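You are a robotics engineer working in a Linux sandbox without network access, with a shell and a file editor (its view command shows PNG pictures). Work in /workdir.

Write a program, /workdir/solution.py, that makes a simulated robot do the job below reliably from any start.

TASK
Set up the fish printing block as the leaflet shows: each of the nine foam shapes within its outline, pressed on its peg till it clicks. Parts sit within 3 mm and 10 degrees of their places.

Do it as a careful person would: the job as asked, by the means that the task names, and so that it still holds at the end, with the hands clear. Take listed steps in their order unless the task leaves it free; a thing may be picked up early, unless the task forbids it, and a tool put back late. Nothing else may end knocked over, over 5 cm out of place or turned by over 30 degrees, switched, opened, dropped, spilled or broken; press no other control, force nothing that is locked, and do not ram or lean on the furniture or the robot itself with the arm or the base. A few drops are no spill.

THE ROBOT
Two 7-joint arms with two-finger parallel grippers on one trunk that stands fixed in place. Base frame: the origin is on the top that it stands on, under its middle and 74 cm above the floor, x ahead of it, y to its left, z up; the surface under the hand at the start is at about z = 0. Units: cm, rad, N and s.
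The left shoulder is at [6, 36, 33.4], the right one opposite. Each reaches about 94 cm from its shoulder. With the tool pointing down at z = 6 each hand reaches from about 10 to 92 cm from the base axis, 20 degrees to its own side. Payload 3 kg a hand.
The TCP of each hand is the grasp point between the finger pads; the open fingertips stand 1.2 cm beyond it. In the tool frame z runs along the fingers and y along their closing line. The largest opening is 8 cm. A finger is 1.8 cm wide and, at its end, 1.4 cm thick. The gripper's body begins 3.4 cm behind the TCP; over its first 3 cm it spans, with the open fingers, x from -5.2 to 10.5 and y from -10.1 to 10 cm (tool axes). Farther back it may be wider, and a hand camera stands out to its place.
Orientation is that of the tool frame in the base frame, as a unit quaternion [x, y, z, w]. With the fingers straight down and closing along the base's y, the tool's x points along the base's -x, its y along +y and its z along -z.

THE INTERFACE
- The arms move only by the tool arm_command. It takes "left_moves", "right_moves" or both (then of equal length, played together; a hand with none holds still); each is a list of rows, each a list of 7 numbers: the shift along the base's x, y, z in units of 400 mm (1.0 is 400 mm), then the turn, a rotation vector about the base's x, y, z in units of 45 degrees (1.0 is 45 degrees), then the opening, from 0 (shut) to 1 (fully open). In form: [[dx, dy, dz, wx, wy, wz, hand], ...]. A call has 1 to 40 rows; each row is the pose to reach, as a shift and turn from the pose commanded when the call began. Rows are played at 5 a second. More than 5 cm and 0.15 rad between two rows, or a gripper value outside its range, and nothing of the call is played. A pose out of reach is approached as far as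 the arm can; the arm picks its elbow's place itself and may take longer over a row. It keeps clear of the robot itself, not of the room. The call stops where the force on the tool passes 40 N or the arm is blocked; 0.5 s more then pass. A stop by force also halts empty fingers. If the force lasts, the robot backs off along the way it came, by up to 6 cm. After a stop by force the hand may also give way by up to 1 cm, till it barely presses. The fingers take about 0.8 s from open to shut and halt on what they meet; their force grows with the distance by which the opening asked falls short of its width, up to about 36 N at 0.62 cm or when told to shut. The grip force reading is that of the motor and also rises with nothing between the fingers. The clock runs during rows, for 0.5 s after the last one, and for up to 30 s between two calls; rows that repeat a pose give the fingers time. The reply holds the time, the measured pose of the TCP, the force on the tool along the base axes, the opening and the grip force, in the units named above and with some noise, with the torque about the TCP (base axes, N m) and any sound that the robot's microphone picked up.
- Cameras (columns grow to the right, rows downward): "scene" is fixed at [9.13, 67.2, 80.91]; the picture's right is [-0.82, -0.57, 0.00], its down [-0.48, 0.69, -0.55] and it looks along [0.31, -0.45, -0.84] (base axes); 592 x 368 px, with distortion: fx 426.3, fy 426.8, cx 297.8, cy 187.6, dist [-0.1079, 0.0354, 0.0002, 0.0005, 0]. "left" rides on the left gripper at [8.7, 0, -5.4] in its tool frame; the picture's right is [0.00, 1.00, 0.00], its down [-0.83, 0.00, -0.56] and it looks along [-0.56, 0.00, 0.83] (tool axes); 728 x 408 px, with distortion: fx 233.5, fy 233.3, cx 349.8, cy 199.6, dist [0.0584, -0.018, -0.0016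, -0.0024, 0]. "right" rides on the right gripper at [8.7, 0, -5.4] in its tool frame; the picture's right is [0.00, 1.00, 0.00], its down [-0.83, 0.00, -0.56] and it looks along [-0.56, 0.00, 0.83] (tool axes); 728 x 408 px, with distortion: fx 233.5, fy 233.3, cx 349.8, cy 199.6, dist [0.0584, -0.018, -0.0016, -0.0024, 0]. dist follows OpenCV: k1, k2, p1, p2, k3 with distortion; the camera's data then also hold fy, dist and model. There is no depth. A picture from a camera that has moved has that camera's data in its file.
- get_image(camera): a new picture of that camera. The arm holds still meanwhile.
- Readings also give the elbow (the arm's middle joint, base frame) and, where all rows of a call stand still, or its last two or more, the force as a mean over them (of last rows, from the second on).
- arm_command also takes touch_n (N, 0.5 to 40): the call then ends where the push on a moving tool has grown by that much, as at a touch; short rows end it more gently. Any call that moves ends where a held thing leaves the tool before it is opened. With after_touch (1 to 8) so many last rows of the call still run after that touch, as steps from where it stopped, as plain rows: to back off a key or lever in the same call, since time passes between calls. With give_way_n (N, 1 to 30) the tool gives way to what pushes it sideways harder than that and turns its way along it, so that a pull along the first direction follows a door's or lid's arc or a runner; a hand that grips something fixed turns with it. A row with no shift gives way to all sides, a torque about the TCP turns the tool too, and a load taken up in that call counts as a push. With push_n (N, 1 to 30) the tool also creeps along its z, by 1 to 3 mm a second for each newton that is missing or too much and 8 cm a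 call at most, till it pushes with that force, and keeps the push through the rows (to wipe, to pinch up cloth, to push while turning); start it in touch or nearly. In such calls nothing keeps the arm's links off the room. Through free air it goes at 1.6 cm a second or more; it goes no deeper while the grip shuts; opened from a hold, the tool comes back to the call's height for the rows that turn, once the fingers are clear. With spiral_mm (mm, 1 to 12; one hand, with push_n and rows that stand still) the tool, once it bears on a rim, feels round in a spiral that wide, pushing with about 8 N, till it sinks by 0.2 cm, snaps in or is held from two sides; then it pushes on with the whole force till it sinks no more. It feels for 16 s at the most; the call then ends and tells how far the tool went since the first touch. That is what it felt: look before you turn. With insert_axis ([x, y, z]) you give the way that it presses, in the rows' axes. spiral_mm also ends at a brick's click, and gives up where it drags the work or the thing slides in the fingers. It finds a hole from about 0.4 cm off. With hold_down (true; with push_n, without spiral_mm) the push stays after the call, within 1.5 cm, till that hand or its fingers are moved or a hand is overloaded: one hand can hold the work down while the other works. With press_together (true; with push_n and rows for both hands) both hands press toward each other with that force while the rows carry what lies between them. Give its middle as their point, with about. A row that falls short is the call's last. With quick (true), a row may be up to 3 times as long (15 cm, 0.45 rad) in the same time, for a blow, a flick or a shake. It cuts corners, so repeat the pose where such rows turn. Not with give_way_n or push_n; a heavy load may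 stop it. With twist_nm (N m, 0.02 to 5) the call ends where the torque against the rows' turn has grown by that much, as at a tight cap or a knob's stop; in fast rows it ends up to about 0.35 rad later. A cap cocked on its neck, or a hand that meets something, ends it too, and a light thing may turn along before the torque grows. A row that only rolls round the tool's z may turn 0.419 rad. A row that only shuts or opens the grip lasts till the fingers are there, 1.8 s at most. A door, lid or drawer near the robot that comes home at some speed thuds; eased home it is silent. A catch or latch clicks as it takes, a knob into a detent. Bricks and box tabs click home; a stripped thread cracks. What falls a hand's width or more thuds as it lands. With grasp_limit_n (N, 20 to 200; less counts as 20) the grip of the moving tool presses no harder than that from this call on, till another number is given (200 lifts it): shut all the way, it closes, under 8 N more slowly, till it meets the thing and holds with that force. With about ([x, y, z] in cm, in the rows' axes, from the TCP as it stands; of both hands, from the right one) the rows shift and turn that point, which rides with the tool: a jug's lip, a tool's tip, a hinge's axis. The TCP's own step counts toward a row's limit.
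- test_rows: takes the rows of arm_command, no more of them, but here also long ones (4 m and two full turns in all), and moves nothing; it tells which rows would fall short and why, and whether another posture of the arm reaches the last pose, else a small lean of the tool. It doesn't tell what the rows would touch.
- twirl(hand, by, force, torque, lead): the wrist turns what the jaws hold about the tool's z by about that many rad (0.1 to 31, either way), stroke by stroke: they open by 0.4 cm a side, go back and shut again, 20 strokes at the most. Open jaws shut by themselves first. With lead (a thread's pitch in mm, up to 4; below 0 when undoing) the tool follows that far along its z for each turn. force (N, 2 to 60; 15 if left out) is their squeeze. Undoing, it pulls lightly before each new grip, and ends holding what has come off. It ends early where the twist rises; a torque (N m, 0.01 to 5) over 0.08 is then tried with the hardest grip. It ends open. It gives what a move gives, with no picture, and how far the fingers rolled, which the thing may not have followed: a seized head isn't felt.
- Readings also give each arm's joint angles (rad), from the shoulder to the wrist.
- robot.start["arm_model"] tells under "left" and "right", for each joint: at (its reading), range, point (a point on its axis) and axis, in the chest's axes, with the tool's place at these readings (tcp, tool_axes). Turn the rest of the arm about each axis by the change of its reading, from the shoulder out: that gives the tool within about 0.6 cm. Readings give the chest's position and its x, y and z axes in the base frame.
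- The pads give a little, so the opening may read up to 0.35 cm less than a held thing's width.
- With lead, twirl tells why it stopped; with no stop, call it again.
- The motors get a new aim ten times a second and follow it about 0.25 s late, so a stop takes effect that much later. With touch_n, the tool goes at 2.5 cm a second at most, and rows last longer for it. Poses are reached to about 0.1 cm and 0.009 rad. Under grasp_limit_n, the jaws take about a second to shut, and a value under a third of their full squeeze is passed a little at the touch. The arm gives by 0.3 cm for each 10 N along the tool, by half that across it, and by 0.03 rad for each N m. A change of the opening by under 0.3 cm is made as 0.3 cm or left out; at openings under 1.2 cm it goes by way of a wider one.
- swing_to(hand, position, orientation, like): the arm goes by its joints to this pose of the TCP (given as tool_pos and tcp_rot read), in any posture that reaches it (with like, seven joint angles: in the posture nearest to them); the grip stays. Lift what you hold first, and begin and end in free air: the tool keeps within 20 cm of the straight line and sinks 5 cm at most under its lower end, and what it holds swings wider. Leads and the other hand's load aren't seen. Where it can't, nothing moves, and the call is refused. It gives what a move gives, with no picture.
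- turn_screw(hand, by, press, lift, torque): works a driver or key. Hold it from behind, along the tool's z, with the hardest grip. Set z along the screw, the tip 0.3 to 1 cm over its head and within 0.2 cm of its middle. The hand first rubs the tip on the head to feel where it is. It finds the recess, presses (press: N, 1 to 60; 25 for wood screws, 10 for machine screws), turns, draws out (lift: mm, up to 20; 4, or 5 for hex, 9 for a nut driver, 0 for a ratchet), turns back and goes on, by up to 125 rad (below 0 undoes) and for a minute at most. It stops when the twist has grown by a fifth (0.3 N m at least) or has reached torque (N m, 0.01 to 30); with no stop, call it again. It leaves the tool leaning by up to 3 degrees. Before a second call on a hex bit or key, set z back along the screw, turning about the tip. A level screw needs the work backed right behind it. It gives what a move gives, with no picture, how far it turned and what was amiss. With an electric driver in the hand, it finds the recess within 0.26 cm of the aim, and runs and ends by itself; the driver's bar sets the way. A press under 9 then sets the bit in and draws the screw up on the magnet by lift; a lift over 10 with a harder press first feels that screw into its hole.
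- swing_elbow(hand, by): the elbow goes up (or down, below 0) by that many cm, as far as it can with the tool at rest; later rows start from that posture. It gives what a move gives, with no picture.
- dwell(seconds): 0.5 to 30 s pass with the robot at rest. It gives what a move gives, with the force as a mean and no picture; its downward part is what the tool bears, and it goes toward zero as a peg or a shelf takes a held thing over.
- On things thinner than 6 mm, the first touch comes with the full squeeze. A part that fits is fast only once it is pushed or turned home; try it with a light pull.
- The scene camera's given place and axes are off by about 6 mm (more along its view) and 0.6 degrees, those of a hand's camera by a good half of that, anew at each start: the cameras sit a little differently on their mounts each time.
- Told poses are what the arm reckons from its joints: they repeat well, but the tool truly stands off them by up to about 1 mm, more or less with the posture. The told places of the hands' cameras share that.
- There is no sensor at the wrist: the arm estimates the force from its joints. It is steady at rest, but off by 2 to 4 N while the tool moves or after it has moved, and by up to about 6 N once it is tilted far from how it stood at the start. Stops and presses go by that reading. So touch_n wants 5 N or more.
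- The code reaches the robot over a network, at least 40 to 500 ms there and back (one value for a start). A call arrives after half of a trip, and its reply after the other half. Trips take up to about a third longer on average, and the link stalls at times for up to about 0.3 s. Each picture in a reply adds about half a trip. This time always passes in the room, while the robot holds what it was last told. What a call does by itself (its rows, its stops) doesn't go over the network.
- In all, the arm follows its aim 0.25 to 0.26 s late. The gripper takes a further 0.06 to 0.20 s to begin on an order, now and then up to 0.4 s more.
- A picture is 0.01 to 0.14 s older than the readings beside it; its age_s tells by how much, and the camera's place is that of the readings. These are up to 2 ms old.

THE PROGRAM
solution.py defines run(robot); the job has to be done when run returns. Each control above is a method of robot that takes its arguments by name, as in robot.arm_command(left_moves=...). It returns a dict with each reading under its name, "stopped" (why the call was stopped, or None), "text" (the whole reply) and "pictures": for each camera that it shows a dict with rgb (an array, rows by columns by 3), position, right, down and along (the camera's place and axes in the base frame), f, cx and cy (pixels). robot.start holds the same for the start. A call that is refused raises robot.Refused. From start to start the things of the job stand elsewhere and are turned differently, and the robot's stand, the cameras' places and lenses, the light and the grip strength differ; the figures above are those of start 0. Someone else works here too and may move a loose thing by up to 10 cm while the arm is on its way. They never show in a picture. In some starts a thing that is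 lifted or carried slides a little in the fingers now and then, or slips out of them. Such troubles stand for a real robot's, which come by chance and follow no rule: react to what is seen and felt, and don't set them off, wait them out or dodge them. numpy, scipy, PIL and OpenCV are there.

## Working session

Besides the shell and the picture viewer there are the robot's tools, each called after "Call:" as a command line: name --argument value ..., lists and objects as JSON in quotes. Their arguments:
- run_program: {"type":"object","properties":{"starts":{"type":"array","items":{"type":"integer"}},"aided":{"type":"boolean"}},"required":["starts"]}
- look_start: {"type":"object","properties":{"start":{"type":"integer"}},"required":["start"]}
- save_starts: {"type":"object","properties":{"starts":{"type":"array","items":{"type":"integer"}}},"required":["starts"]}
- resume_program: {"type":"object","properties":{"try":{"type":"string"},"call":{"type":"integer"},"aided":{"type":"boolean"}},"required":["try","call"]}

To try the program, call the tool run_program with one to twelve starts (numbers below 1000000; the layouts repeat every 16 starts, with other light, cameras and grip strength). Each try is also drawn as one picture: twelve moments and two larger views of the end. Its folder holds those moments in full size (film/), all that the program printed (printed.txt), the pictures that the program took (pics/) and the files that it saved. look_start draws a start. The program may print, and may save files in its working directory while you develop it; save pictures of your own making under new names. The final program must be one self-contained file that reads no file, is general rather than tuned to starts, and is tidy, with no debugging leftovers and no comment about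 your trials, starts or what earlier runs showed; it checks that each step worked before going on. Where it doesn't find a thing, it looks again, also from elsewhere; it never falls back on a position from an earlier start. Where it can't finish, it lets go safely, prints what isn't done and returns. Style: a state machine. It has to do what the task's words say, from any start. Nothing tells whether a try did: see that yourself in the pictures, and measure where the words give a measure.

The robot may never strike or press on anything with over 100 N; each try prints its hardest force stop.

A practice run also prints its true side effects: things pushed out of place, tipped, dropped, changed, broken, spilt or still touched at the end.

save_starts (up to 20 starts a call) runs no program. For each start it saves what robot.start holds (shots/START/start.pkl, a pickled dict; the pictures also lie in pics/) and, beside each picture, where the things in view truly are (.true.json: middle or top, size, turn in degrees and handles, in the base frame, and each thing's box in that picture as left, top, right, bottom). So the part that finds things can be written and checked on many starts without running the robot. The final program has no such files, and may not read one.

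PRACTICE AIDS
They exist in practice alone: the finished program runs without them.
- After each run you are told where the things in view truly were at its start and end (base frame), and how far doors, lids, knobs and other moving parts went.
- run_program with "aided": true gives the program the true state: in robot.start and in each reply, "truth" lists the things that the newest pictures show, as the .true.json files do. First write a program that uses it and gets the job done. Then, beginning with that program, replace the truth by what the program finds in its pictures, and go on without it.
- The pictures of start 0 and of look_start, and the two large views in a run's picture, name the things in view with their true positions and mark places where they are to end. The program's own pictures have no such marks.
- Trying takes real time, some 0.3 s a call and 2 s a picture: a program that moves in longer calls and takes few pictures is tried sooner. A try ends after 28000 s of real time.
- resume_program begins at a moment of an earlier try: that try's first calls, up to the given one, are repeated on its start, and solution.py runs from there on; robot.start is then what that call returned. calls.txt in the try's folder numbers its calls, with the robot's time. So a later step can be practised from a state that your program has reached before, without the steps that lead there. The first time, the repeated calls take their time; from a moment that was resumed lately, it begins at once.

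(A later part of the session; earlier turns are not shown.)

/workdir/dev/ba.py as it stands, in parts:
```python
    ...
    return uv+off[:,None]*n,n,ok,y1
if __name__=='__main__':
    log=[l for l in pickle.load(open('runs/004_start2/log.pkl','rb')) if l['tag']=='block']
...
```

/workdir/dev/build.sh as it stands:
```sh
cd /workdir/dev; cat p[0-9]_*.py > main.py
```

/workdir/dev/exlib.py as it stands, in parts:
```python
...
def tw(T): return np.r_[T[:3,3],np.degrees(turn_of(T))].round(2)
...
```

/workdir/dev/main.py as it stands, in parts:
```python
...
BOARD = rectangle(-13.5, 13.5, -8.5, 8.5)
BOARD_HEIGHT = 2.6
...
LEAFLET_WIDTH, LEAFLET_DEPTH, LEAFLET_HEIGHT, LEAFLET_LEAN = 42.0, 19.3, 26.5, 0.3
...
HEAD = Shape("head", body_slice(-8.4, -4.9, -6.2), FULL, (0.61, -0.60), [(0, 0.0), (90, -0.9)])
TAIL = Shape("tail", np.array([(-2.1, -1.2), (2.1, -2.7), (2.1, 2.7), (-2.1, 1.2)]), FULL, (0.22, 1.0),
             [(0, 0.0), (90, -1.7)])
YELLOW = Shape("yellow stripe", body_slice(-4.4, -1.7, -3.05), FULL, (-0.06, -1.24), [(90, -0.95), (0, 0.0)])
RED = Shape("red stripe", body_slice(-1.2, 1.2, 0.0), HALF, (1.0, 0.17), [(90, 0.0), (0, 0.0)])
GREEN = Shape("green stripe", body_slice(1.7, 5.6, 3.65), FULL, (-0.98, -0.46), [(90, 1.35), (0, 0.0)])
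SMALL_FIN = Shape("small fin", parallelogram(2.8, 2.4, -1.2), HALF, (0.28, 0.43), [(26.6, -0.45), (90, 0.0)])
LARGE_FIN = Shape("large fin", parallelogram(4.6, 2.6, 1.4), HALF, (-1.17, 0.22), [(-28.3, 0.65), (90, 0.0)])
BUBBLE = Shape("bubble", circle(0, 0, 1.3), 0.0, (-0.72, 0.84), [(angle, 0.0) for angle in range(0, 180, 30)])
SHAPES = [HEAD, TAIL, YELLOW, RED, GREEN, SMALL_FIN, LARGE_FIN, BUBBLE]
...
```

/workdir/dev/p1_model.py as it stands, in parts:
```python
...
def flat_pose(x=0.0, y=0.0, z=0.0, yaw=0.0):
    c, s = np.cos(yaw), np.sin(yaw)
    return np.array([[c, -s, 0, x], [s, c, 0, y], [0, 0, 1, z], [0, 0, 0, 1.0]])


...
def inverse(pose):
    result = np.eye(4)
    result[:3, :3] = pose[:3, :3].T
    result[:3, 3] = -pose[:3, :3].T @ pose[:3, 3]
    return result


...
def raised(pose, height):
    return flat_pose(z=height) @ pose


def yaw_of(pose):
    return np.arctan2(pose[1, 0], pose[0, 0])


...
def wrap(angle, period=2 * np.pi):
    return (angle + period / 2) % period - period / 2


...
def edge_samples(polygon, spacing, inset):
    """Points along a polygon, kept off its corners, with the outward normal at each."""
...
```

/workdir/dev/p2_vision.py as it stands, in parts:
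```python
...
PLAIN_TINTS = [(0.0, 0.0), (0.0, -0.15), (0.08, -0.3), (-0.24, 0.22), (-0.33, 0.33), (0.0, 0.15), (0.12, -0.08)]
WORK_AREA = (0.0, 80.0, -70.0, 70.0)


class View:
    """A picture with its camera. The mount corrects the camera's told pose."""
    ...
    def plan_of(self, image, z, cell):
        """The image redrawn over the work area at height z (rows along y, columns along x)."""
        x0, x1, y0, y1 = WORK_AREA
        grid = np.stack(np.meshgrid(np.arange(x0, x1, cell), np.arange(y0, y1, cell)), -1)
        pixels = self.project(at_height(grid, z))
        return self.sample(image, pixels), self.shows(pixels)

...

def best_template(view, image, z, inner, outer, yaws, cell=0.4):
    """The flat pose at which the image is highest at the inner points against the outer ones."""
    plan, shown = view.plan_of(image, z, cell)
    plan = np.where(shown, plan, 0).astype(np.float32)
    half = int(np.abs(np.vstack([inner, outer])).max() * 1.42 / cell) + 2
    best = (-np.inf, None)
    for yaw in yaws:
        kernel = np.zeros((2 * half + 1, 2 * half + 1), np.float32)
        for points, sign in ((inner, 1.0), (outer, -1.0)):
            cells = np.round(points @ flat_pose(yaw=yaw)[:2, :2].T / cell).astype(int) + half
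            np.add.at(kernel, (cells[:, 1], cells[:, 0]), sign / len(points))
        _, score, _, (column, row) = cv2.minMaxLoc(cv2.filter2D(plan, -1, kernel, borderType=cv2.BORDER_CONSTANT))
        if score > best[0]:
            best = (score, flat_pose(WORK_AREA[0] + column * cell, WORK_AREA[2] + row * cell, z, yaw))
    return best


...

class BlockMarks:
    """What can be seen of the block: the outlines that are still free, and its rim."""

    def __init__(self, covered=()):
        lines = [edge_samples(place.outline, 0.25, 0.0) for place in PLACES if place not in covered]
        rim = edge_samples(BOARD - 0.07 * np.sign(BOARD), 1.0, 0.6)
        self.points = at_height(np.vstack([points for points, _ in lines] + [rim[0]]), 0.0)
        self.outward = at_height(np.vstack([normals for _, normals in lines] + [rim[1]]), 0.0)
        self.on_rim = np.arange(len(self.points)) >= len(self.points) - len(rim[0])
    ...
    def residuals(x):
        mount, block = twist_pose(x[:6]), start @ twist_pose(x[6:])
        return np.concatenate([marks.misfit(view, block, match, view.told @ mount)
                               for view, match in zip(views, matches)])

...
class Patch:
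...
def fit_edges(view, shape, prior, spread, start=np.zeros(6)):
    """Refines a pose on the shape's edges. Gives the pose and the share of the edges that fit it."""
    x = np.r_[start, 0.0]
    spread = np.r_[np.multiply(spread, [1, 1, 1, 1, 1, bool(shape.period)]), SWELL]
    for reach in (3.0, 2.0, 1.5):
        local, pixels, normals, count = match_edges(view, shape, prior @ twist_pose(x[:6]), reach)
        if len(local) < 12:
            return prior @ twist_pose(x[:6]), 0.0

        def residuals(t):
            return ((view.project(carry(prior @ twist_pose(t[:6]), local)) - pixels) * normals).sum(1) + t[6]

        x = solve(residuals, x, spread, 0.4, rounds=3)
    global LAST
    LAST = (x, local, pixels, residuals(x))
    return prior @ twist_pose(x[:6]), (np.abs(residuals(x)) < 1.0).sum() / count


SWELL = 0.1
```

Call:
run_program --starts '[24,25,26,27,28,29,30,31]' --aided true

```text
start 24: the program ran to its end; ended at 20 s after 14 calls; force stops 0; side effects: none; picture: runs/012_start24/film.png
truly, at the start (base frame, cm): printing block middle [34.5, -7.0, 1.7], turned -97.0 degrees; fish head middle [51.6, -29.5, 0.9], turned 2.0 degrees; yellow stripe middle [47.0, 30.0, 0.9], turned -7.0 degrees; red stripe middle [40.9, -40.1, 0.9], turned -24.0 degrees; green stripe middle [36.1, 23.8, 0.9], turned 32.0 degrees; fish tail middle [49.2, -1.4, 0.9], turned 106.0 degrees; large fin middle [49.1, -51.3, 0.9], turned -102.0 degrees; bubble middle [47.4, -36.7, 0.9], turned -138.0 degrees; bubble middle [31.0, -30.0, 0.9], turned 38.0 degrees; printing block leaflet middle [66.8, -7.4, 13.3], turned -89.0 degrees
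truly, at the end (base frame, cm): printing block middle [34.5, -7.0, 1.7], turned -97.0 degrees; fish head middle [51.6, -29.5, 0.9], turned 2.0 degrees; yellow stripe middle [47.0, 30.0, 0.9], turned -7.0 degrees; red stripe middle [40.9, -40.1, 0.9], turned -24.0 degrees; green stripe middle [36.1, 23.8, 0.9], turned 32.0 degrees; fish tail middle [49.2, -1.4, 0.9], turned 106.0 degrees; large fin middle [49.1, -51.3, 0.9], turned -102.0 degrees; small fin middle [16.2, -5.5, 0.9], turned 92.0 degrees; bubble middle [47.4, -36.7, 0.9], turned -138.0 degrees; bubble middle [31.0, -30.0, 0.9], turned 38.0 degrees

start 25: the program ran to its end; ended at 25 s after 14 calls; force stops 0; side effects: none; picture: runs/012_start25/film.png
truly, at the start (base frame, cm): printing block middle [26.4, -13.1, 1.7], turned -13.0 degrees; fish head middle [48.8, -6.5, 0.9], turned -48.0 degrees; yellow stripe middle [40.0, 15.8, 0.9], turned -145.0 degrees; red stripe middle [25.5, -28.9, 0.9], turned 51.0 degrees; green stripe middle [32.8, 6.4, 0.9], turned -153.0 degrees; fish tail middle [17.6, 18.9, 0.9], turned -71.0 degrees; large fin middle [46.0, -35.6, 0.9], turned 145.0 degrees; small fin middle [49.9, 12.6, 0.9], turned 103.0 degrees; bubble middle [28.8, -37.6, 0.9], turned -80.0 degrees; bubble middle [28.0, -45.7, 0.9], turned 172.0 degrees; printing block leaflet middle [66.4, -15.2, 13.3], turned -93.0 degrees
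truly, at the end (base frame, cm): printing block middle [26.4, -13.1, 1.7], turned -13.0 degrees; fish head middle [48.8, -6.5, 0.9], turned -48.0 degrees; yellow stripe middle [40.0, 15.8, 0.9], turned -145.0 degrees; red stripe middle [25.5, -28.9, 0.9], turned 51.0 degrees; green stripe middle [32.8, 6.4, 0.9], turned -153.0 degrees; fish tail middle [17.6, 18.9, 0.9], turned -71.0 degrees; large fin middle [46.0, -35.6, 0.9], turned 145.0 degrees; small fin middle [49.9, 12.6, 0.9], turned 103.0 degrees; bubble middle [28.8, -37.6, 0.9], turned -80.0 degrees; bubble middle [28.0, -45.7, 0.9], turned 172.0 degrees

start 26: the program ran to its end; ended at 22 s after 14 calls; force stops 0; side effects: none; picture: runs/012_start26/film.png
truly, at the start (base frame, cm): printing block middle [34.2, -5.9, 1.7], turned -26.0 degrees; fish head middle [35.2, -31.1, 0.9], turned 166.0 degrees; yellow stripe middle [18.7, 24.9, 0.9], turned -96.0 degrees; red stripe middle [33.7, -47.3, 0.9], turned -141.0 degrees; green stripe middle [33.0, 39.2, 0.9], turned -31.0 degrees; fish tail middle [37.3, 14.5, 0.9], turned 35.0 degrees; large fin middle [22.6, -27.1, 0.9], turned 98.0 degrees; bubble middle [40.9, -23.1, 0.9], turned -127.0 degrees; printing block leaflet middle [62.3, -1.8, 13.3], turned -89.0 degrees
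truly, at the end (base frame, cm): printing block middle [34.2, -5.9, 1.7], turned -26.0 degrees; fish head middle [35.2, -31.1, 0.9], turned 166.0 degrees; yellow stripe middle [18.7, 24.9, 0.9], turned -96.0 degrees; red stripe middle [33.7, -47.3, 0.9], turned -141.0 degrees; green stripe middle [33.0, 39.2, 0.9], turned -31.0 degrees; fish tail middle [37.3, 14.5, 0.9], turned 35.0 degrees; large fin middle [22.6, -27.1, 0.9], turned 98.0 degrees; small fin middle [10.7, -6.6, 0.9], turned -44.0 degrees; bubble middle [40.9, -23.1, 0.9], turned -127.0 degrees; bubble middle [11.4, -19.5, 0.9], turned -54.0 degrees

start 27: the program ran to its end; ended at 21 s after 14 calls; force stops 0; side effects: none; picture: runs/012_start27/film.png
truly, at the start (base frame, cm): printing block middle [35.5, -14.7, 1.7], turned -89.0 degrees; fish head middle [50.6, -12.6, 0.9], turned -56.0 degrees; yellow stripe middle [25.9, 25.1, 0.9], turned 17.0 degrees; red stripe middle [37.1, -44.1, 0.9], turned 167.0 degrees; green stripe middle [35.3, 8.0, 0.9], turned 131.0 degrees; fish tail middle [50.9, 26.9, 0.9], turned -179.0 degrees; large fin middle [49.6, -52.7, 0.9], turned -44.0 degrees; small fin middle [22.6, -1.9, 0.9], turned 174.0 degrees; bubble middle [17.4, -10.3, 0.9], turned 84.0 degrees; bubble middle [34.6, -32.4, 0.9], turned 80.0 degrees; printing block leaflet middle [65.2, -6.4, 13.3], turned -88.0 degrees
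truly, at the end (base frame, cm): printing block middle [35.5, -14.7, 1.7], turned -89.0 degrees; fish head middle [50.6, -12.6, 0.9], turned -56.0 degrees; yellow stripe middle [25.9, 25.1, 0.9], turned 17.0 degrees; red stripe middle [37.1, -44.1, 0.9], turned 167.0 degrees; green stripe middle [35.3, 8.0, 0.9], turned 131.0 degrees; fish tail middle [50.9, 26.9, 0.9], turned -179.0 degrees; large fin middle [49.6, -52.7, 0.9], turned -44.0 degrees; small fin middle [22.6, -1.9, 0.9], turned 174.0 degrees; bubble middle [17.4, -10.3, 0.9], turned 84.0 degrees; bubble middle [34.6, -32.4, 0.9], turned 80.0 degrees

start 28: the program ran to its end; ended at 21 s after 14 calls; force stops 0; side effects: none; picture: runs/012_start28/film.png
truly, at the start (base frame, cm): printing block middle [29.8, -4.5, 1.7], turned 135.0 degrees; fish head middle [41.2, -34.3, 0.9], turned 78.0 degrees; yellow stripe middle [55.5, 20.6, 0.9], turned 177.0 degrees; red stripe middle [36.5, -26.7, 0.9], turned -103.0 degrees; green stripe middle [37.8, 31.0, 0.9], turned 151.0 degrees; fish tail middle [43.5, 19.4, 0.9], turned -126.0 degrees; large fin middle [24.4, -28.7, 0.9], turned 86.0 degrees; small fin middle [33.8, 20.2, 0.9], turned 107.0 degrees; bubble middle [54.0, -14.1, 0.9], turned 17.0 degrees; bubble middle [32.3, -33.9, 0.9], turned 86.0 degrees; printing block leaflet middle [67.7, -6.1, 13.3], turned -92.0 degrees
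truly, at the end (base frame, cm): printing block middle [29.8, -4.5, 1.7], turned 135.0 degrees; fish head middle [41.2, -34.3, 0.9], turned 78.0 degrees; yellow stripe middle [55.5, 20.6, 0.9], turned 177.0 degrees; red stripe middle [36.5, -26.7, 0.9], turned -103.0 degrees; green stripe middle [37.8, 31.0, 0.9], turned 151.0 degrees; fish tail middle [43.5, 19.4, 0.9], turned -126.0 degrees; large fin middle [24.4, -28.7, 0.9], turned 86.0 degrees; small fin middle [33.8, 20.2, 0.9], turned 107.0 degrees; bubble middle [54.0, -14.1, 0.9], turned 17.0 degrees; bubble middle [32.3, -33.9, 0.9], turned 86.0 degrees

start 29: the program ran to its end; ended at 24 s after 14 calls; force stops 0; side effects: none; picture: runs/012_start29/film.png
truly, at the start (base frame, cm): printing block middle [26.6, 3.6, 1.7], turned -127.0 degrees; fish head middle [46.2, -21.3, 0.9], turned 73.0 degrees; yellow stripe middle [42.1, 27.0, 0.9], turned 4.0 degrees; red stripe middle [46.5, -11.5, 0.9], turned -39.0 degrees; green stripe middle [24.7, 23.8, 0.9], turned -90.0 degrees; fish tail middle [51.8, 42.6, 0.9], turned 159.0 degrees; large fin middle [41.5, -28.9, 0.9], turned -148.0 degrees; small fin middle [38.1, 46.4, 0.9], turned -132.0 degrees; bubble middle [54.0, -32.9, 0.9], turned 139.0 degrees; bubble middle [32.1, -19.6, 0.9], turned 81.0 degrees; printing block leaflet middle [61.4, 1.7, 13.3], turned -92.0 degrees
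truly, at the end (base frame, cm): printing block middle [26.6, 3.6, 1.7], turned -127.0 degrees; fish head middle [46.2, -21.3, 0.9], turned 73.0 degrees; yellow stripe middle [42.1, 27.0, 0.9], turned 4.0 degrees; red stripe middle [46.5, -11.5, 0.9], turned -39.0 degrees; green stripe middle [24.7, 23.8, 0.9], turned -90.0 degrees; fish tail middle [51.8, 42.6, 0.9], turned 159.0 degrees; large fin middle [41.5, -28.9, 0.9], turned -148.0 degrees; small fin middle [38.1, 46.4, 0.9], turned -132.0 degrees; bubble middle [54.0, -32.9, 0.9], turned 139.0 degrees; bubble middle [32.1, -19.6, 0.9], turned 81.0 degrees

start 30: the program ran to its end; ended at 21 s after 14 calls; force stops 0; side effects: none; picture: runs/012_start30/film.png
truly, at the start (base frame, cm): printing block middle [39.9, 9.9, 1.7], turned 179.0 degrees; fish head middle [45.2, -32.5, 0.9], turned 146.0 degrees; yellow stripe middle [41.1, 42.2, 0.9], turned -71.0 degrees; red stripe middle [40.4, -6.3, 0.9], turned -149.0 degrees; green stripe middle [45.7, 27.6, 0.9], turned 147.0 degrees; fish tail middle [35.3, 30.7, 0.9], turned 157.0 degrees; large fin middle [29.9, -5.6, 0.9], turned -147.0 degrees; small fin middle [15.9, 19.4, 0.9], turned 53.0 degrees; bubble middle [36.1, -19.4, 0.9], turned -127.0 degrees; bubble middle [23.6, -12.9, 0.9], turned -138.0 degrees; printing block leaflet middle [66.8, 10.9, 13.3], turned -92.0 degrees
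truly, at the end (base frame, cm): printing block middle [39.9, 9.9, 1.7], turned 179.0 degrees; fish head middle [45.2, -32.5, 0.9], turned 146.0 degrees; yellow stripe middle [41.1, 42.2, 0.9], turned -71.0 degrees; red stripe middle [40.4, -6.3, 0.9], turned -149.0 degrees; green stripe middle [45.7, 27.6, 0.9], turned 147.0 degrees; fish tail middle [35.3, 30.7, 0.9], turned 157.0 degrees; large fin middle [29.9, -5.6, 0.9], turned -147.0 degrees; small fin middle [15.9, 19.4, 0.9], turned 53.0 degrees; bubble middle [36.1, -19.4, 0.9], turned -127.0 degrees; bubble middle [23.6, -12.9, 0.9], turned -138.0 degrees

start 31: the program ran to its end; ended at 21 s after 14 calls; force stops 0; side effects: none; picture: runs/012_start31/film.png
truly, at the start (base frame, cm): printing block middle [22.1, -8.7, 1.7], turned 62.0 degrees; fish head middle [42.2, -5.9, 0.9], turned 145.0 degrees; yellow stripe middle [27.7, 16.3, 0.9], turned 31.0 degrees; red stripe middle [34.1, -42.4, 0.9], turned 106.0 degrees; green stripe middle [50.6, 30.5, 0.9], turned 18.0 degrees; fish tail middle [40.8, 10.1, 0.9], turned 178.0 degrees; large fin middle [26.8, -34.7, 0.9], turned -157.0 degrees; small fin middle [40.5, 26.9, 0.9], turned 31.0 degrees; bubble middle [43.1, -18.3, 0.9], turned 113.0 degrees; bubble middle [51.4, -15.3, 0.9], turned 114.0 degrees; printing block leaflet middle [66.2, -10.4, 13.3], turned -87.0 degrees
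truly, at the end (base frame, cm): printing block middle [22.1, -8.7, 1.7], turned 62.0 degrees; fish head middle [42.2, -5.9, 0.9], turned 145.0 degrees; yellow stripe middle [27.7, 16.3, 0.9], turned 31.0 degrees; red stripe middle [34.1, -42.4, 0.9], turned 106.0 degrees; green stripe middle [50.6, 30.5, 0.9], turned 18.0 degrees; fish tail middle [40.8, 10.1, 0.9], turned 178.0 degrees; large fin middle [26.8, -34.7, 0.9], turned -157.0 degrees; small fin middle [40.5, 26.9, 0.9], turned 31.0 degrees; bubble middle [43.1, -18.3, 0.9], turned 113.0 degrees; bubble middle [51.4, -15.3, 0.9], turned 114.0 degrees
```

```bash
cd /workdir; cat > dev/mosaic.py <<'E'
import pickle,glob,cv2,numpy as np,sys
ims=[]
k=int(sys.argv[1])
for s in range(16,32):
    st,log=pickle.load(open(glob.glob(f'/workdir/runs/01[12]_start{s}')[0]+'/log.pkl','rb'))
    pics=[list(e[2]['pictures'].values())[0] for e in log if e[0]=='get_image']
    im=cv2.rotate(cv2.resize(pics[k]['rgb'][:,:,::-1],(400,224),interpolation=cv2.INTER_AREA),cv2.ROTATE_180); cv2.putText(im,str(s),(4,16),0,0.6,(0,255,255),2); ims.append(im)
cv2.imwrite('/workdir/pics/a.png',np.vstack([np.hstack(ims[i:i+4]) for i in range(0,16,4)]))
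E
python dev/mosaic.py 0
```

```text
(no output)
```

View /workdir/pics/a.png

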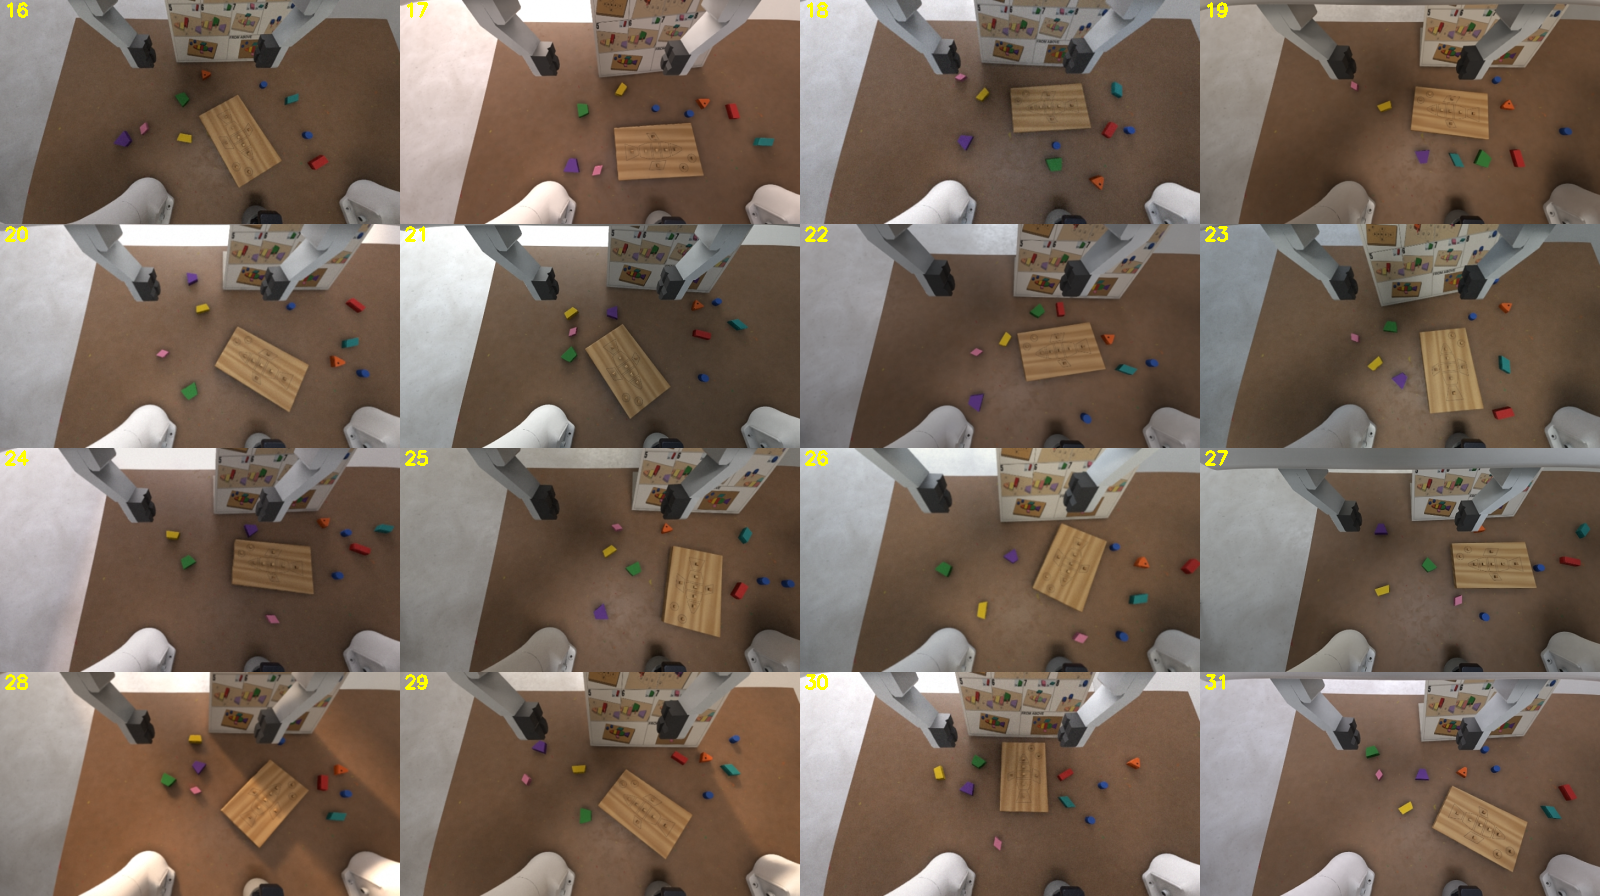

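```bash
cd /workdir; python dev/mosaic.py 3
```

```text
(no output)
```

View /workdir/pics/a.png

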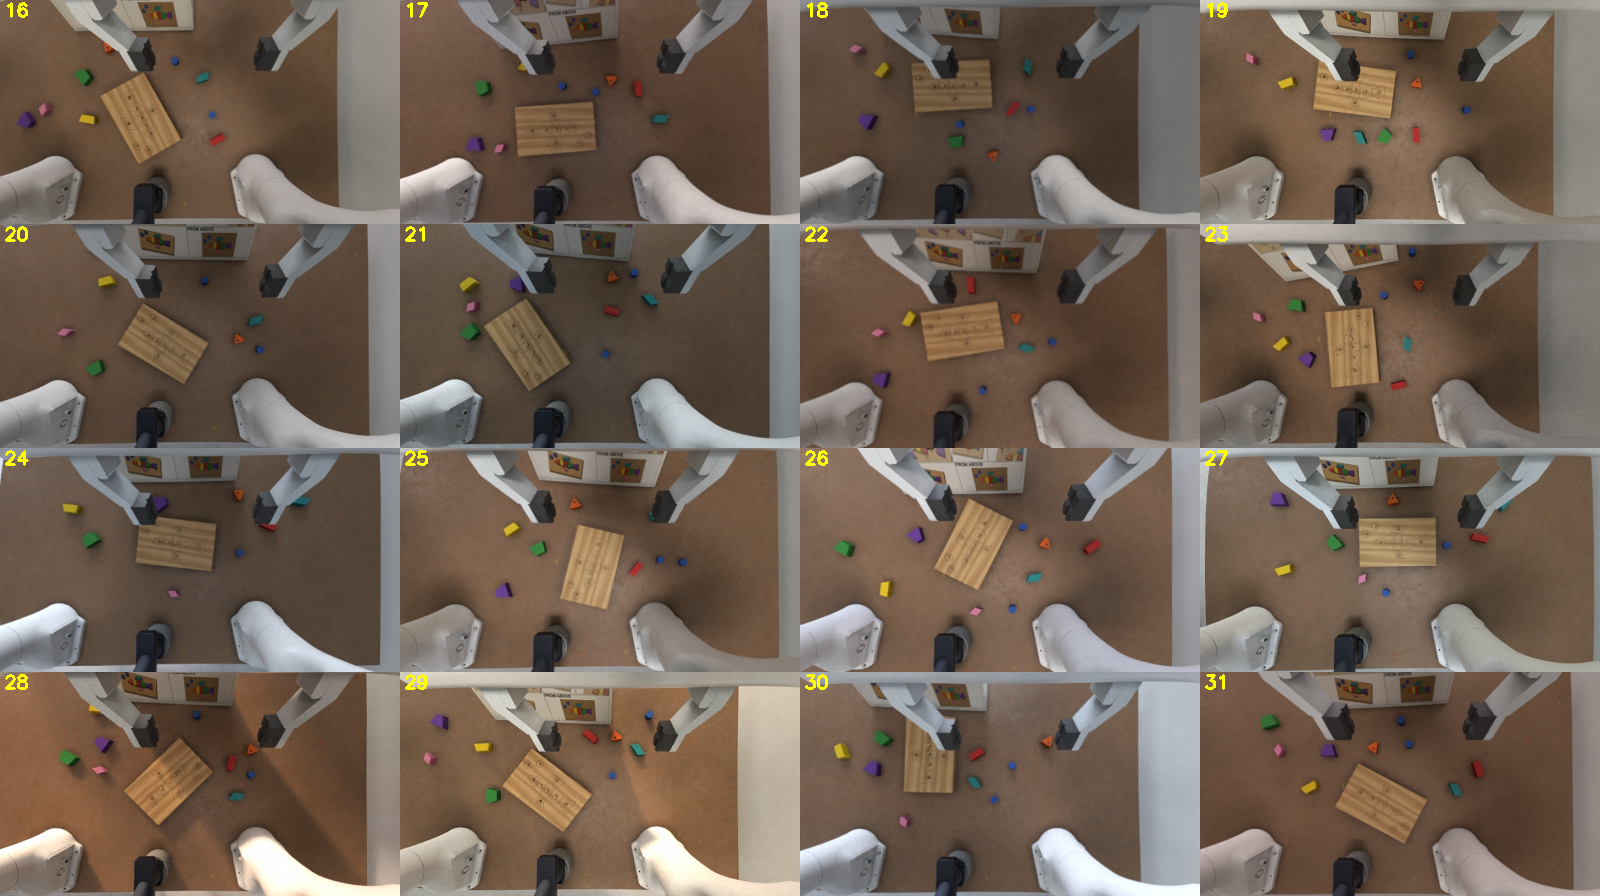

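```bash
cd /workdir; python - <<'E'
import re
s=open('dev/p2_vision.py').read()
a=s.index('def best_template'); b=s.index('class BlockMarks')
s=s[:a]+'''def best_template(plan, inner, outer, yaws, least_x=WORK_AREA[0]):
    """The score and the flat pose at which a plan is highest at the inner points against the outer ones."""
    half = int(np.abs(np.vstack([inner, outer])).max() * 1.42 / PLAN_CELL) + 2
    first = int((least_x - WORK_AREA[0]) / PLAN_CELL)
    best = (-np.inf, None)
    for yaw in yaws:
        kernel = np.zeros((2 * half + 1, 2 * half + 1), np.float32)
        for points, sign in ((inner, 1.0), (outer, -1.0)):
            cells = np.round(points @ flat_pose(yaw=yaw)[:2, :2].T / PLAN_CELL).astype(int) + half
            np.add.at(kernel, (cells[:, 1], cells[:, 0]), sign / len(points))
        scores = cv2.filter2D(np.float32(plan), -1, kernel, borderType=cv2.BORDER_CONSTANT)
        _, score, _, (column, row) = cv2.minMaxLoc(scores[:, first:])
        if score > best[0]:
            best = (score, flat_pose(WORK_AREA[0] + (first + column) * PLAN_CELL, WORK_AREA[2] + row * PLAN_CELL, 0, yaw))
    return best


def find_block(view):
    """The block's rough pose, but for a half turn: a rectangle more yellow than the table."""
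    balanced = view.rgb * np.float32(np.exp([0.24 - view.table_tint[0], 0, -0.22 - view.table_tint[1]]))
    yellow = cv2.GaussianBlur(balanced[..., :2].mean(2) - balanced[..., 2], (0, 0), 1.0)
    plan, shown = view.plan_of(yellow, 0.0, 1.0)
    wood = np.clip(np.log(np.maximum(yellow, 1) / max(np.median(plan[shown]), 1)), -0.4, 0.9)
    wood[view.labels < len(SHAPES)] = 0
    plan, shown = view.plan_of(wood, BOARD_HEIGHT, PLAN_CELL)
    points, normals = edge_samples(BOARD, 0.4, 1.0)
    inner, outer = (np.vstack([points + normals * depth * side for depth in (0.6, 1.0, 1.5)]) for side in (-1, 1))
    score, pose = best_template(plan * shown, inner, outer, np.radians(np.arange(0, 180, 2.5)))
    return raised(pose, BOARD_HEIGHT) if score > 0.3 else None


def find_leaflet(views):
    """The pose of the leaflet's front edge (x points into it): a strip that is white in all views."""
    plans = []
    for view in views:
        white = np.clip((view.tint[..., 1] - view.tint[..., 0] - 0.1) / 0.25, 0, 1)
        white[view.labels < len(SHAPES)] = 0
        plan, shown = view.plan_of(white, 0.0, PLAN_CELL)
        plans.append(np.where(shown, plan, np.inf))
    plan = np.nan_to_num(np.min(plans, axis=0), posinf=0.0)
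    half = LEAFLET_WIDTH / 2
    along = np.arange(-half + 0.3, half, 0.4)
    inner = np.array([(x, y) for x in (0.3, 0.7, 1.1) for y in along])
    outer = np.array([(-x, y) for x in (0.3, 0.7, 1.1) for y in along]
                     + [(x, side * (half + y)) for x in (0.3, 0.7, 1.1) for y in np.arange(0.3, 8, 0.4) for side in (-1, 1)])
    score, pose = best_template(plan, inner, outer, np.radians(np.arange(-40, 41, 1.0)), least_x=30.0)
    return score, pose


'''+s[b:]
s=s.replace('WORK_AREA = (0.0, 80.0, -70.0, 70.0)','WORK_AREA = (0.0, 80.0, -70.0, 70.0)\nPLAN_CELL = 0.4')
s=s.replace('''    global LAST
    LAST = (x, local, pixels, residuals(x))
''','').replace('\n\nSWELL = 0.1\n','').replace('), SWELL]','), 0.5]')
open('dev/p2_vision.py','w').write(s)
E
sh dev/build.sh; cat > dev/t4.py <<'E'
import pickle,glob,sys,time
sys.path.insert(0,'/workdir/dev')
from exlib import *
NAMES={'fish head':HEAD,'fish tail':TAIL,'yellow stripe':YELLOW,'red stripe':RED,'green stripe':GREEN,'small fin':SMALL_FIN,'large fin':LARGE_FIN,'bubble':BUBBLE}
def load(s):
    st,log=pickle.load(open(glob.glob(f'/workdir/runs/01[12]_start{s}')[0]+'/log.pkl','rb'))
    pics=[list(e[2]['pictures'].values())[0] for e in log if e[0]=='get_image']
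    tr=[]
    for r in [st]+[e[2] for e in log]:
        for t in r.get('truth',[]):
            if not any(t['name']==u['name'] and np.linalg.norm(np.subtract(t['centre'],u['centre']))<1 for u in tr): tr.append(t)
    return st,pics,tr
def shape_pose(t):
    sh=NAMES[t['name']]; mid=(sh.outline.max(0)+sh.outline.min(0))/2
    return flat_pose(*t['centre'][:2],0,np.radians(t['yaw']))@flat_pose(*-mid)
if __name__=='__main__':
  for s in range(16,32):
    st,pics,tr=load(s)
    vs=[View(p) for p in pics]
    L=[t for t in tr if 'leaflet' in t['name']][0]; LT=flat_pose(*L['centre'][:2],0,np.radians(L['yaw']+90))@flat_pose(-19.3/2)
    t0=time.time(); sc,p=find_leaflet([vs[0],vs[2]]); dt=time.time()-t0
    B=[t for t in tr if t['name']=='printing block'][0]; BT=flat_pose(*B['centre'][:2],2.6,np.radians(B['yaw']))
    bs=[find_block(v) for v in vs]
    print(s,'leaf %.2f'%sc,tw(inverse(LT)@p)[[0,1,5]],'%.1fs'%dt,'block',[None if b is None else (round(np.linalg.norm((b-BT)[:2,3]),1),round(np.degrees(wrap(yaw_of(b)-yaw_of(BT),np.pi)))) for b in bs],'tint',[v.table_tint.round(2).tolist() for v in vs[::2]])
E
python dev/t4.py | sed 's/np.float64//g'
```

```text
16 leaf 0.79 [ 1.15  0.15 -1.  ] 0.4s block [((0.8), 1), ((0.8), 1), ((0.3), 1), ((0.3), 1)] tint [[0.25, -0.27000001072883606], [0.25, -0.27000001072883606]]
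17 leaf 0.88 [-0.03 -0.29  0.  ] 0.4s block [((0.9), 1), ((0.9), 1), ((0.1), 1), ((0.1), 1)] tint [[0.3100000023841858, -0.25999999046325684], [0.25999999046325684, -0.2199999988079071]]
18 leaf 0.72 [ 0.26 -0.46 -1.  ] 0.4s block [((0.9), 1), ((0.9), 1), ((0.5), 1), ((0.5), 1)] tint [[0.2199999988079071, -0.1899999976158142], [0.2199999988079071, -0.20999999344348907]]
19 leaf 0.87 [-0.25 -0.15  0.  ] 0.4s block [((0.5), -1), ((0.5), -1), ((0.5), -1), ((0.5), -1)] tint [[0.28999999165534973, -0.3100000023841858], [0.23999999463558197, -0.2800000011920929]]
20 leaf 0.82 [ 0.06 -0.77  0.  ] 0.4s block [((0.3), 1), ((0.3), 1), ((0.7), 1), ((0.7), 1)] tint [[0.23000000417232513, -0.2199999988079071], [0.2199999988079071, -0.20999999344348907]]
21 leaf 0.78 [ 0.54 -0.3   1.  ] 0.4s block [((0.2), 0), ((0.2), 0), ((0.4), 0), ((0.4), 0)] tint [[0.20999999344348907, -0.23000000417232513], [0.17000000178813934, -0.1899999976158142]]
22 leaf 0.71 [ 0.04  0.06 -1.  ] 0.4s block [((0.5), 1), ((0.1), 1), ((0.5), 1), ((0.5), 1)] tint [[0.25, -0.23000000417232513], [0.27000001072883606, -0.25]]
23 leaf 0.74 [-0.39 -0.29 -1.  ] 0.4s block [((0.7), -1), ((0.7), -1), ((0.5), -1), ((0.5), -1)] tint [[0.20999999344348907, -0.25], [0.25999999046325684, -0.27000001072883606]]
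24 leaf 0.78 [ 0.45 -0.04  0.  ] 0.4s block [((0.2), -1), ((0.2), -1), ((0.4), -1), ((0.4), -1)] tint [[0.27000001072883606, -0.2199999988079071], [0.18000000715255737, -0.17000000178813934]]
25 leaf 0.64 [ 0.46 -0.48 -1.  ] 0.4s block [((0.6), 1), ((0.4), 1), ((0.3), 1), ((0.3), 1)] tint [[0.25999999046325684, -0.25999999046325684], [0.23999999463558197, -0.23999999463558197]]
26 leaf 0.68 [23.35 45.57 -1.  ] 0.4s block [((0.5), -2), ((0.8), -2), ((0.2), -2), ((0.2), -2)] tint [[0.23000000417232513, -0.25], [0.23000000417232513, -0.20000000298023224]]
27 leaf 0.76 [-0.36 -0.05  0.  ] 0.4s block [((1.0), -1), ((1.0), 2), ((0.7), -1), ((0.3), -1)] tint [[0.20999999344348907, -0.2199999988079071], [0.1899999976158142, -0.20999999344348907]]
28 leaf 0.82 [ 0.34  0.18 -1.  ] 0.4s block [((0.5), 0), ((0.8), 0), ((0.2), 0), ((0.2), 0)] tint [[0.3400000035762787, -0.33000001311302185], [0.3400000035762787, -0.3400000035762787]]
29 leaf 0.64 [ 0.65 -0.01  0.  ] 0.4s block [((0.4), 0), ((0.4), 0), ((0.4), 0), ((0.4), 0)] tint [[0.28999999165534973, -0.30000001192092896], [0.25999999046325684, -0.30000001192092896]]
30 leaf 0.57 [ 21.29 -35.32   2.  ] 0.4s block [((0.1), -2), ((0.1), -2), ((1.3), -2), ((1.1), -2)] tint [[0.25999999046325684, -0.23999999463558197], [0.20000000298023224, -0.18000000715255737]]
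31 leaf 0.66 [ 0.24  0.09 -1.  ] 0.4s block [((0.3), 1), ((0.3), 1), ((0.1), 1), ((0.1), 1)] tint [[0.23000000417232513, -0.20000000298023224], [0.28999999165534973, -0.23999999463558197]]
```

```bash
cd /workdir; python - <<'E'
s=open('dev/p2_vision.py').read()
a=s.index('def best_template'); b=s.index('def find_block')
s=s[:a]+'''def best_template(plan, inner, outers, yaws, least_x=WORK_AREA[0]):
    """The score and the flat pose at which a plan is highest at the inner points against each set of outer ones."""
    first = int((least_x - WORK_AREA[0]) / PLAN_CELL)

    def means(points, yaw):
        cells = np.round(points @ flat_pose(yaw=yaw)[:2, :2].T / PLAN_CELL).astype(int)
        half = np.abs(cells).max(0)
        kernel = np.zeros(2 * half[::-1] + 1, np.float32)
        np.add.at(kernel, tuple((cells + half).T[::-1]), 1 / len(points))
        return cv2.filter2D(np.float32(plan), -1, kernel, borderType=cv2.BORDER_REPLICATE)[:, first:]

    best = (-np.inf, None)
    for yaw in yaws:
        against = np.array([means(outer, yaw) for outer in outers])
        _, score, _, (column, row) = cv2.minMaxLoc(means(inner, yaw) - (against.max(0) + against.mean(0)) / 2)
        if score > best[0]:
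            best = (score, flat_pose(WORK_AREA[0] + (first + column) * PLAN_CELL, WORK_AREA[2] + row * PLAN_CELL, 0, yaw))
    return best


'''+s[b:]
s=s.replace("best_template(plan * shown, inner, outer, np","best_template(plan * shown, inner, [outer], np")
a=s.index('    half = LEAFLET_WIDTH / 2\n'); b=s.index('class BlockMarks')
s=s[:a]+'''    depths, along = (0.3, 0.7, 1.1), np.arange(0.2, LEAFLET_WIDTH, 0.4) - LEAFLET_WIDTH / 2
    strip = np.array([(x, y) for x in depths for y in along])
    beside = np.array([(x, LEAFLET_WIDTH / 2 + y) for x in depths for y in np.arange(0.3, 4, 0.4)])
    score, pose = best_template(plan, strip, [strip * (-1, 1), beside, beside * (1, -1)],
                                np.radians(np.arange(-40, 41, 1.5)), least_x=30.0)
    return score, pose


'''+s[b:]
open('dev/p2_vision.py','w').write(s)
E
sh dev/build.sh; python dev/t4.py | sed 's/np.float64//g' | cut -c1-100
```

```text
16 leaf 0.73 [ 1.15  0.15 -0.5 ] 0.7s block [((0.8), 1), ((0.8), 1), ((0.3), 1), ((0.3), 1)] tint [[
17 leaf 0.86 [-0.03 -0.29  0.5 ] 0.7s block [((0.9), 1), ((0.9), 1), ((0.1), 1), ((0.1), 1)] tint [[
18 leaf 0.68 [ 0.23 -0.06 -1.5 ] 0.7s block [((0.9), 1), ((0.9), 1), ((0.5), 1), ((0.5), 1)] tint [[
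19 leaf 0.87 [-0.25 -0.15 -0.5 ] 0.7s block [((0.5), -1), ((0.5), -1), ((0.5), -1), ((0.5), -1)] tin
20 leaf 0.76 [ 0.45 -0.36  0.  ] 0.6s block [((0.3), 1), ((0.3), 1), ((0.7), 1), ((0.7), 1)] tint [[
21 leaf 0.72 [0.51 0.1  1.  ] 0.6s block [((0.2), 0), ((0.2), 0), ((0.4), 0), ((0.4), 0)] tint [[0.2
22 leaf 0.69 [ 0.04  0.06 -0.5 ] 0.6s block [((0.5), 1), ((0.1), 1), ((0.5), 1), ((0.5), 1)] tint [[
23 leaf 0.73 [-0.39 -0.29 -1.5 ] 0.6s block [((0.7), -1), ((0.7), -1), ((0.5), -1), ((0.5), -1)] tin
24 leaf 0.69 [ 0.46  0.76 -0.5 ] 0.6s block [((0.2), -1), ((0.2), -1), ((0.4), -1), ((0.4), -1)] tin
25 leaf 0.62 [ 0.46 -0.48 -1.  ] 0.7s block [((0.6), 1), ((0.4), 1), ((0.3), 1), ((0.3), 1)] tint [[
26 leaf 0.52 [ 22.22 -19.22  -3.5 ] 0.6s block [((0.5), -2), ((0.8), -2), ((0.2), -2), ((0.2), -2)] 
27 leaf 0.76 [-0.36 -0.05  0.  ] 0.6s block [((1.0), -1), ((1.0), 2), ((0.7), -1), ((0.3), -1)] tint
28 leaf 0.84 [ 0.34  0.18 -0.5 ] 0.7s block [((0.5), 0), ((0.8), 0), ((0.2), 0), ((0.2), 0)] tint [[
29 leaf 0.61 [ 1.04 -0.    1.  ] 0.6s block [((0.4), 0), ((0.4), 0), ((0.4), 0), ((0.4), 0)] tint [[
30 leaf 0.58 [17.68 56.61  5.5 ] 0.6s block [((0.1), -2), ((0.1), -2), ((1.3), -2), ((1.1), -2)] tin
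31 leaf 0.61 [ 0.62 -0.33 -1.  ] 0.7s block [((0.3), 1), ((0.3), 1), ((0.1), 1), ((0.1), 1)] tint [[
```

```bash
cd /workdir; cat > dev/t5.py <<'E'
from t4 import *
ims=[]
for s in (26,30,25,29):
    st,pics,tr=load(s); vs=[View(p) for p in pics]; plans=[]
    for view in (vs[0],vs[2]):
        white = np.clip((view.tint[..., 1] - view.tint[..., 0] - 0.1) / 0.25, 0, 1)
        white[view.labels < len(SHAPES)] = 0
        plan, shown = view.plan_of(white, 0.0, PLAN_CELL)
        plans.append(np.where(shown, plan, np.inf))
    plan = np.nan_to_num(np.min(plans, axis=0), posinf=0.0)
    row=[np.uint8(np.nan_to_num(p,posinf=0.3)*255)[...,None].repeat(3,2) for p in plans+[plan]]+[np.uint8(vs[0].plan_of(vs[0].rgb,0,PLAN_CELL)[0])[...,::-1]]
    ims.append(np.hstack([r.transpose(1,0,2)[::-1,::-1] for r in row]))
cv2.imwrite('/workdir/pics/a.png',np.vstack(ims))
E
cd dev; python t5.py
```

```text
(no output)
```

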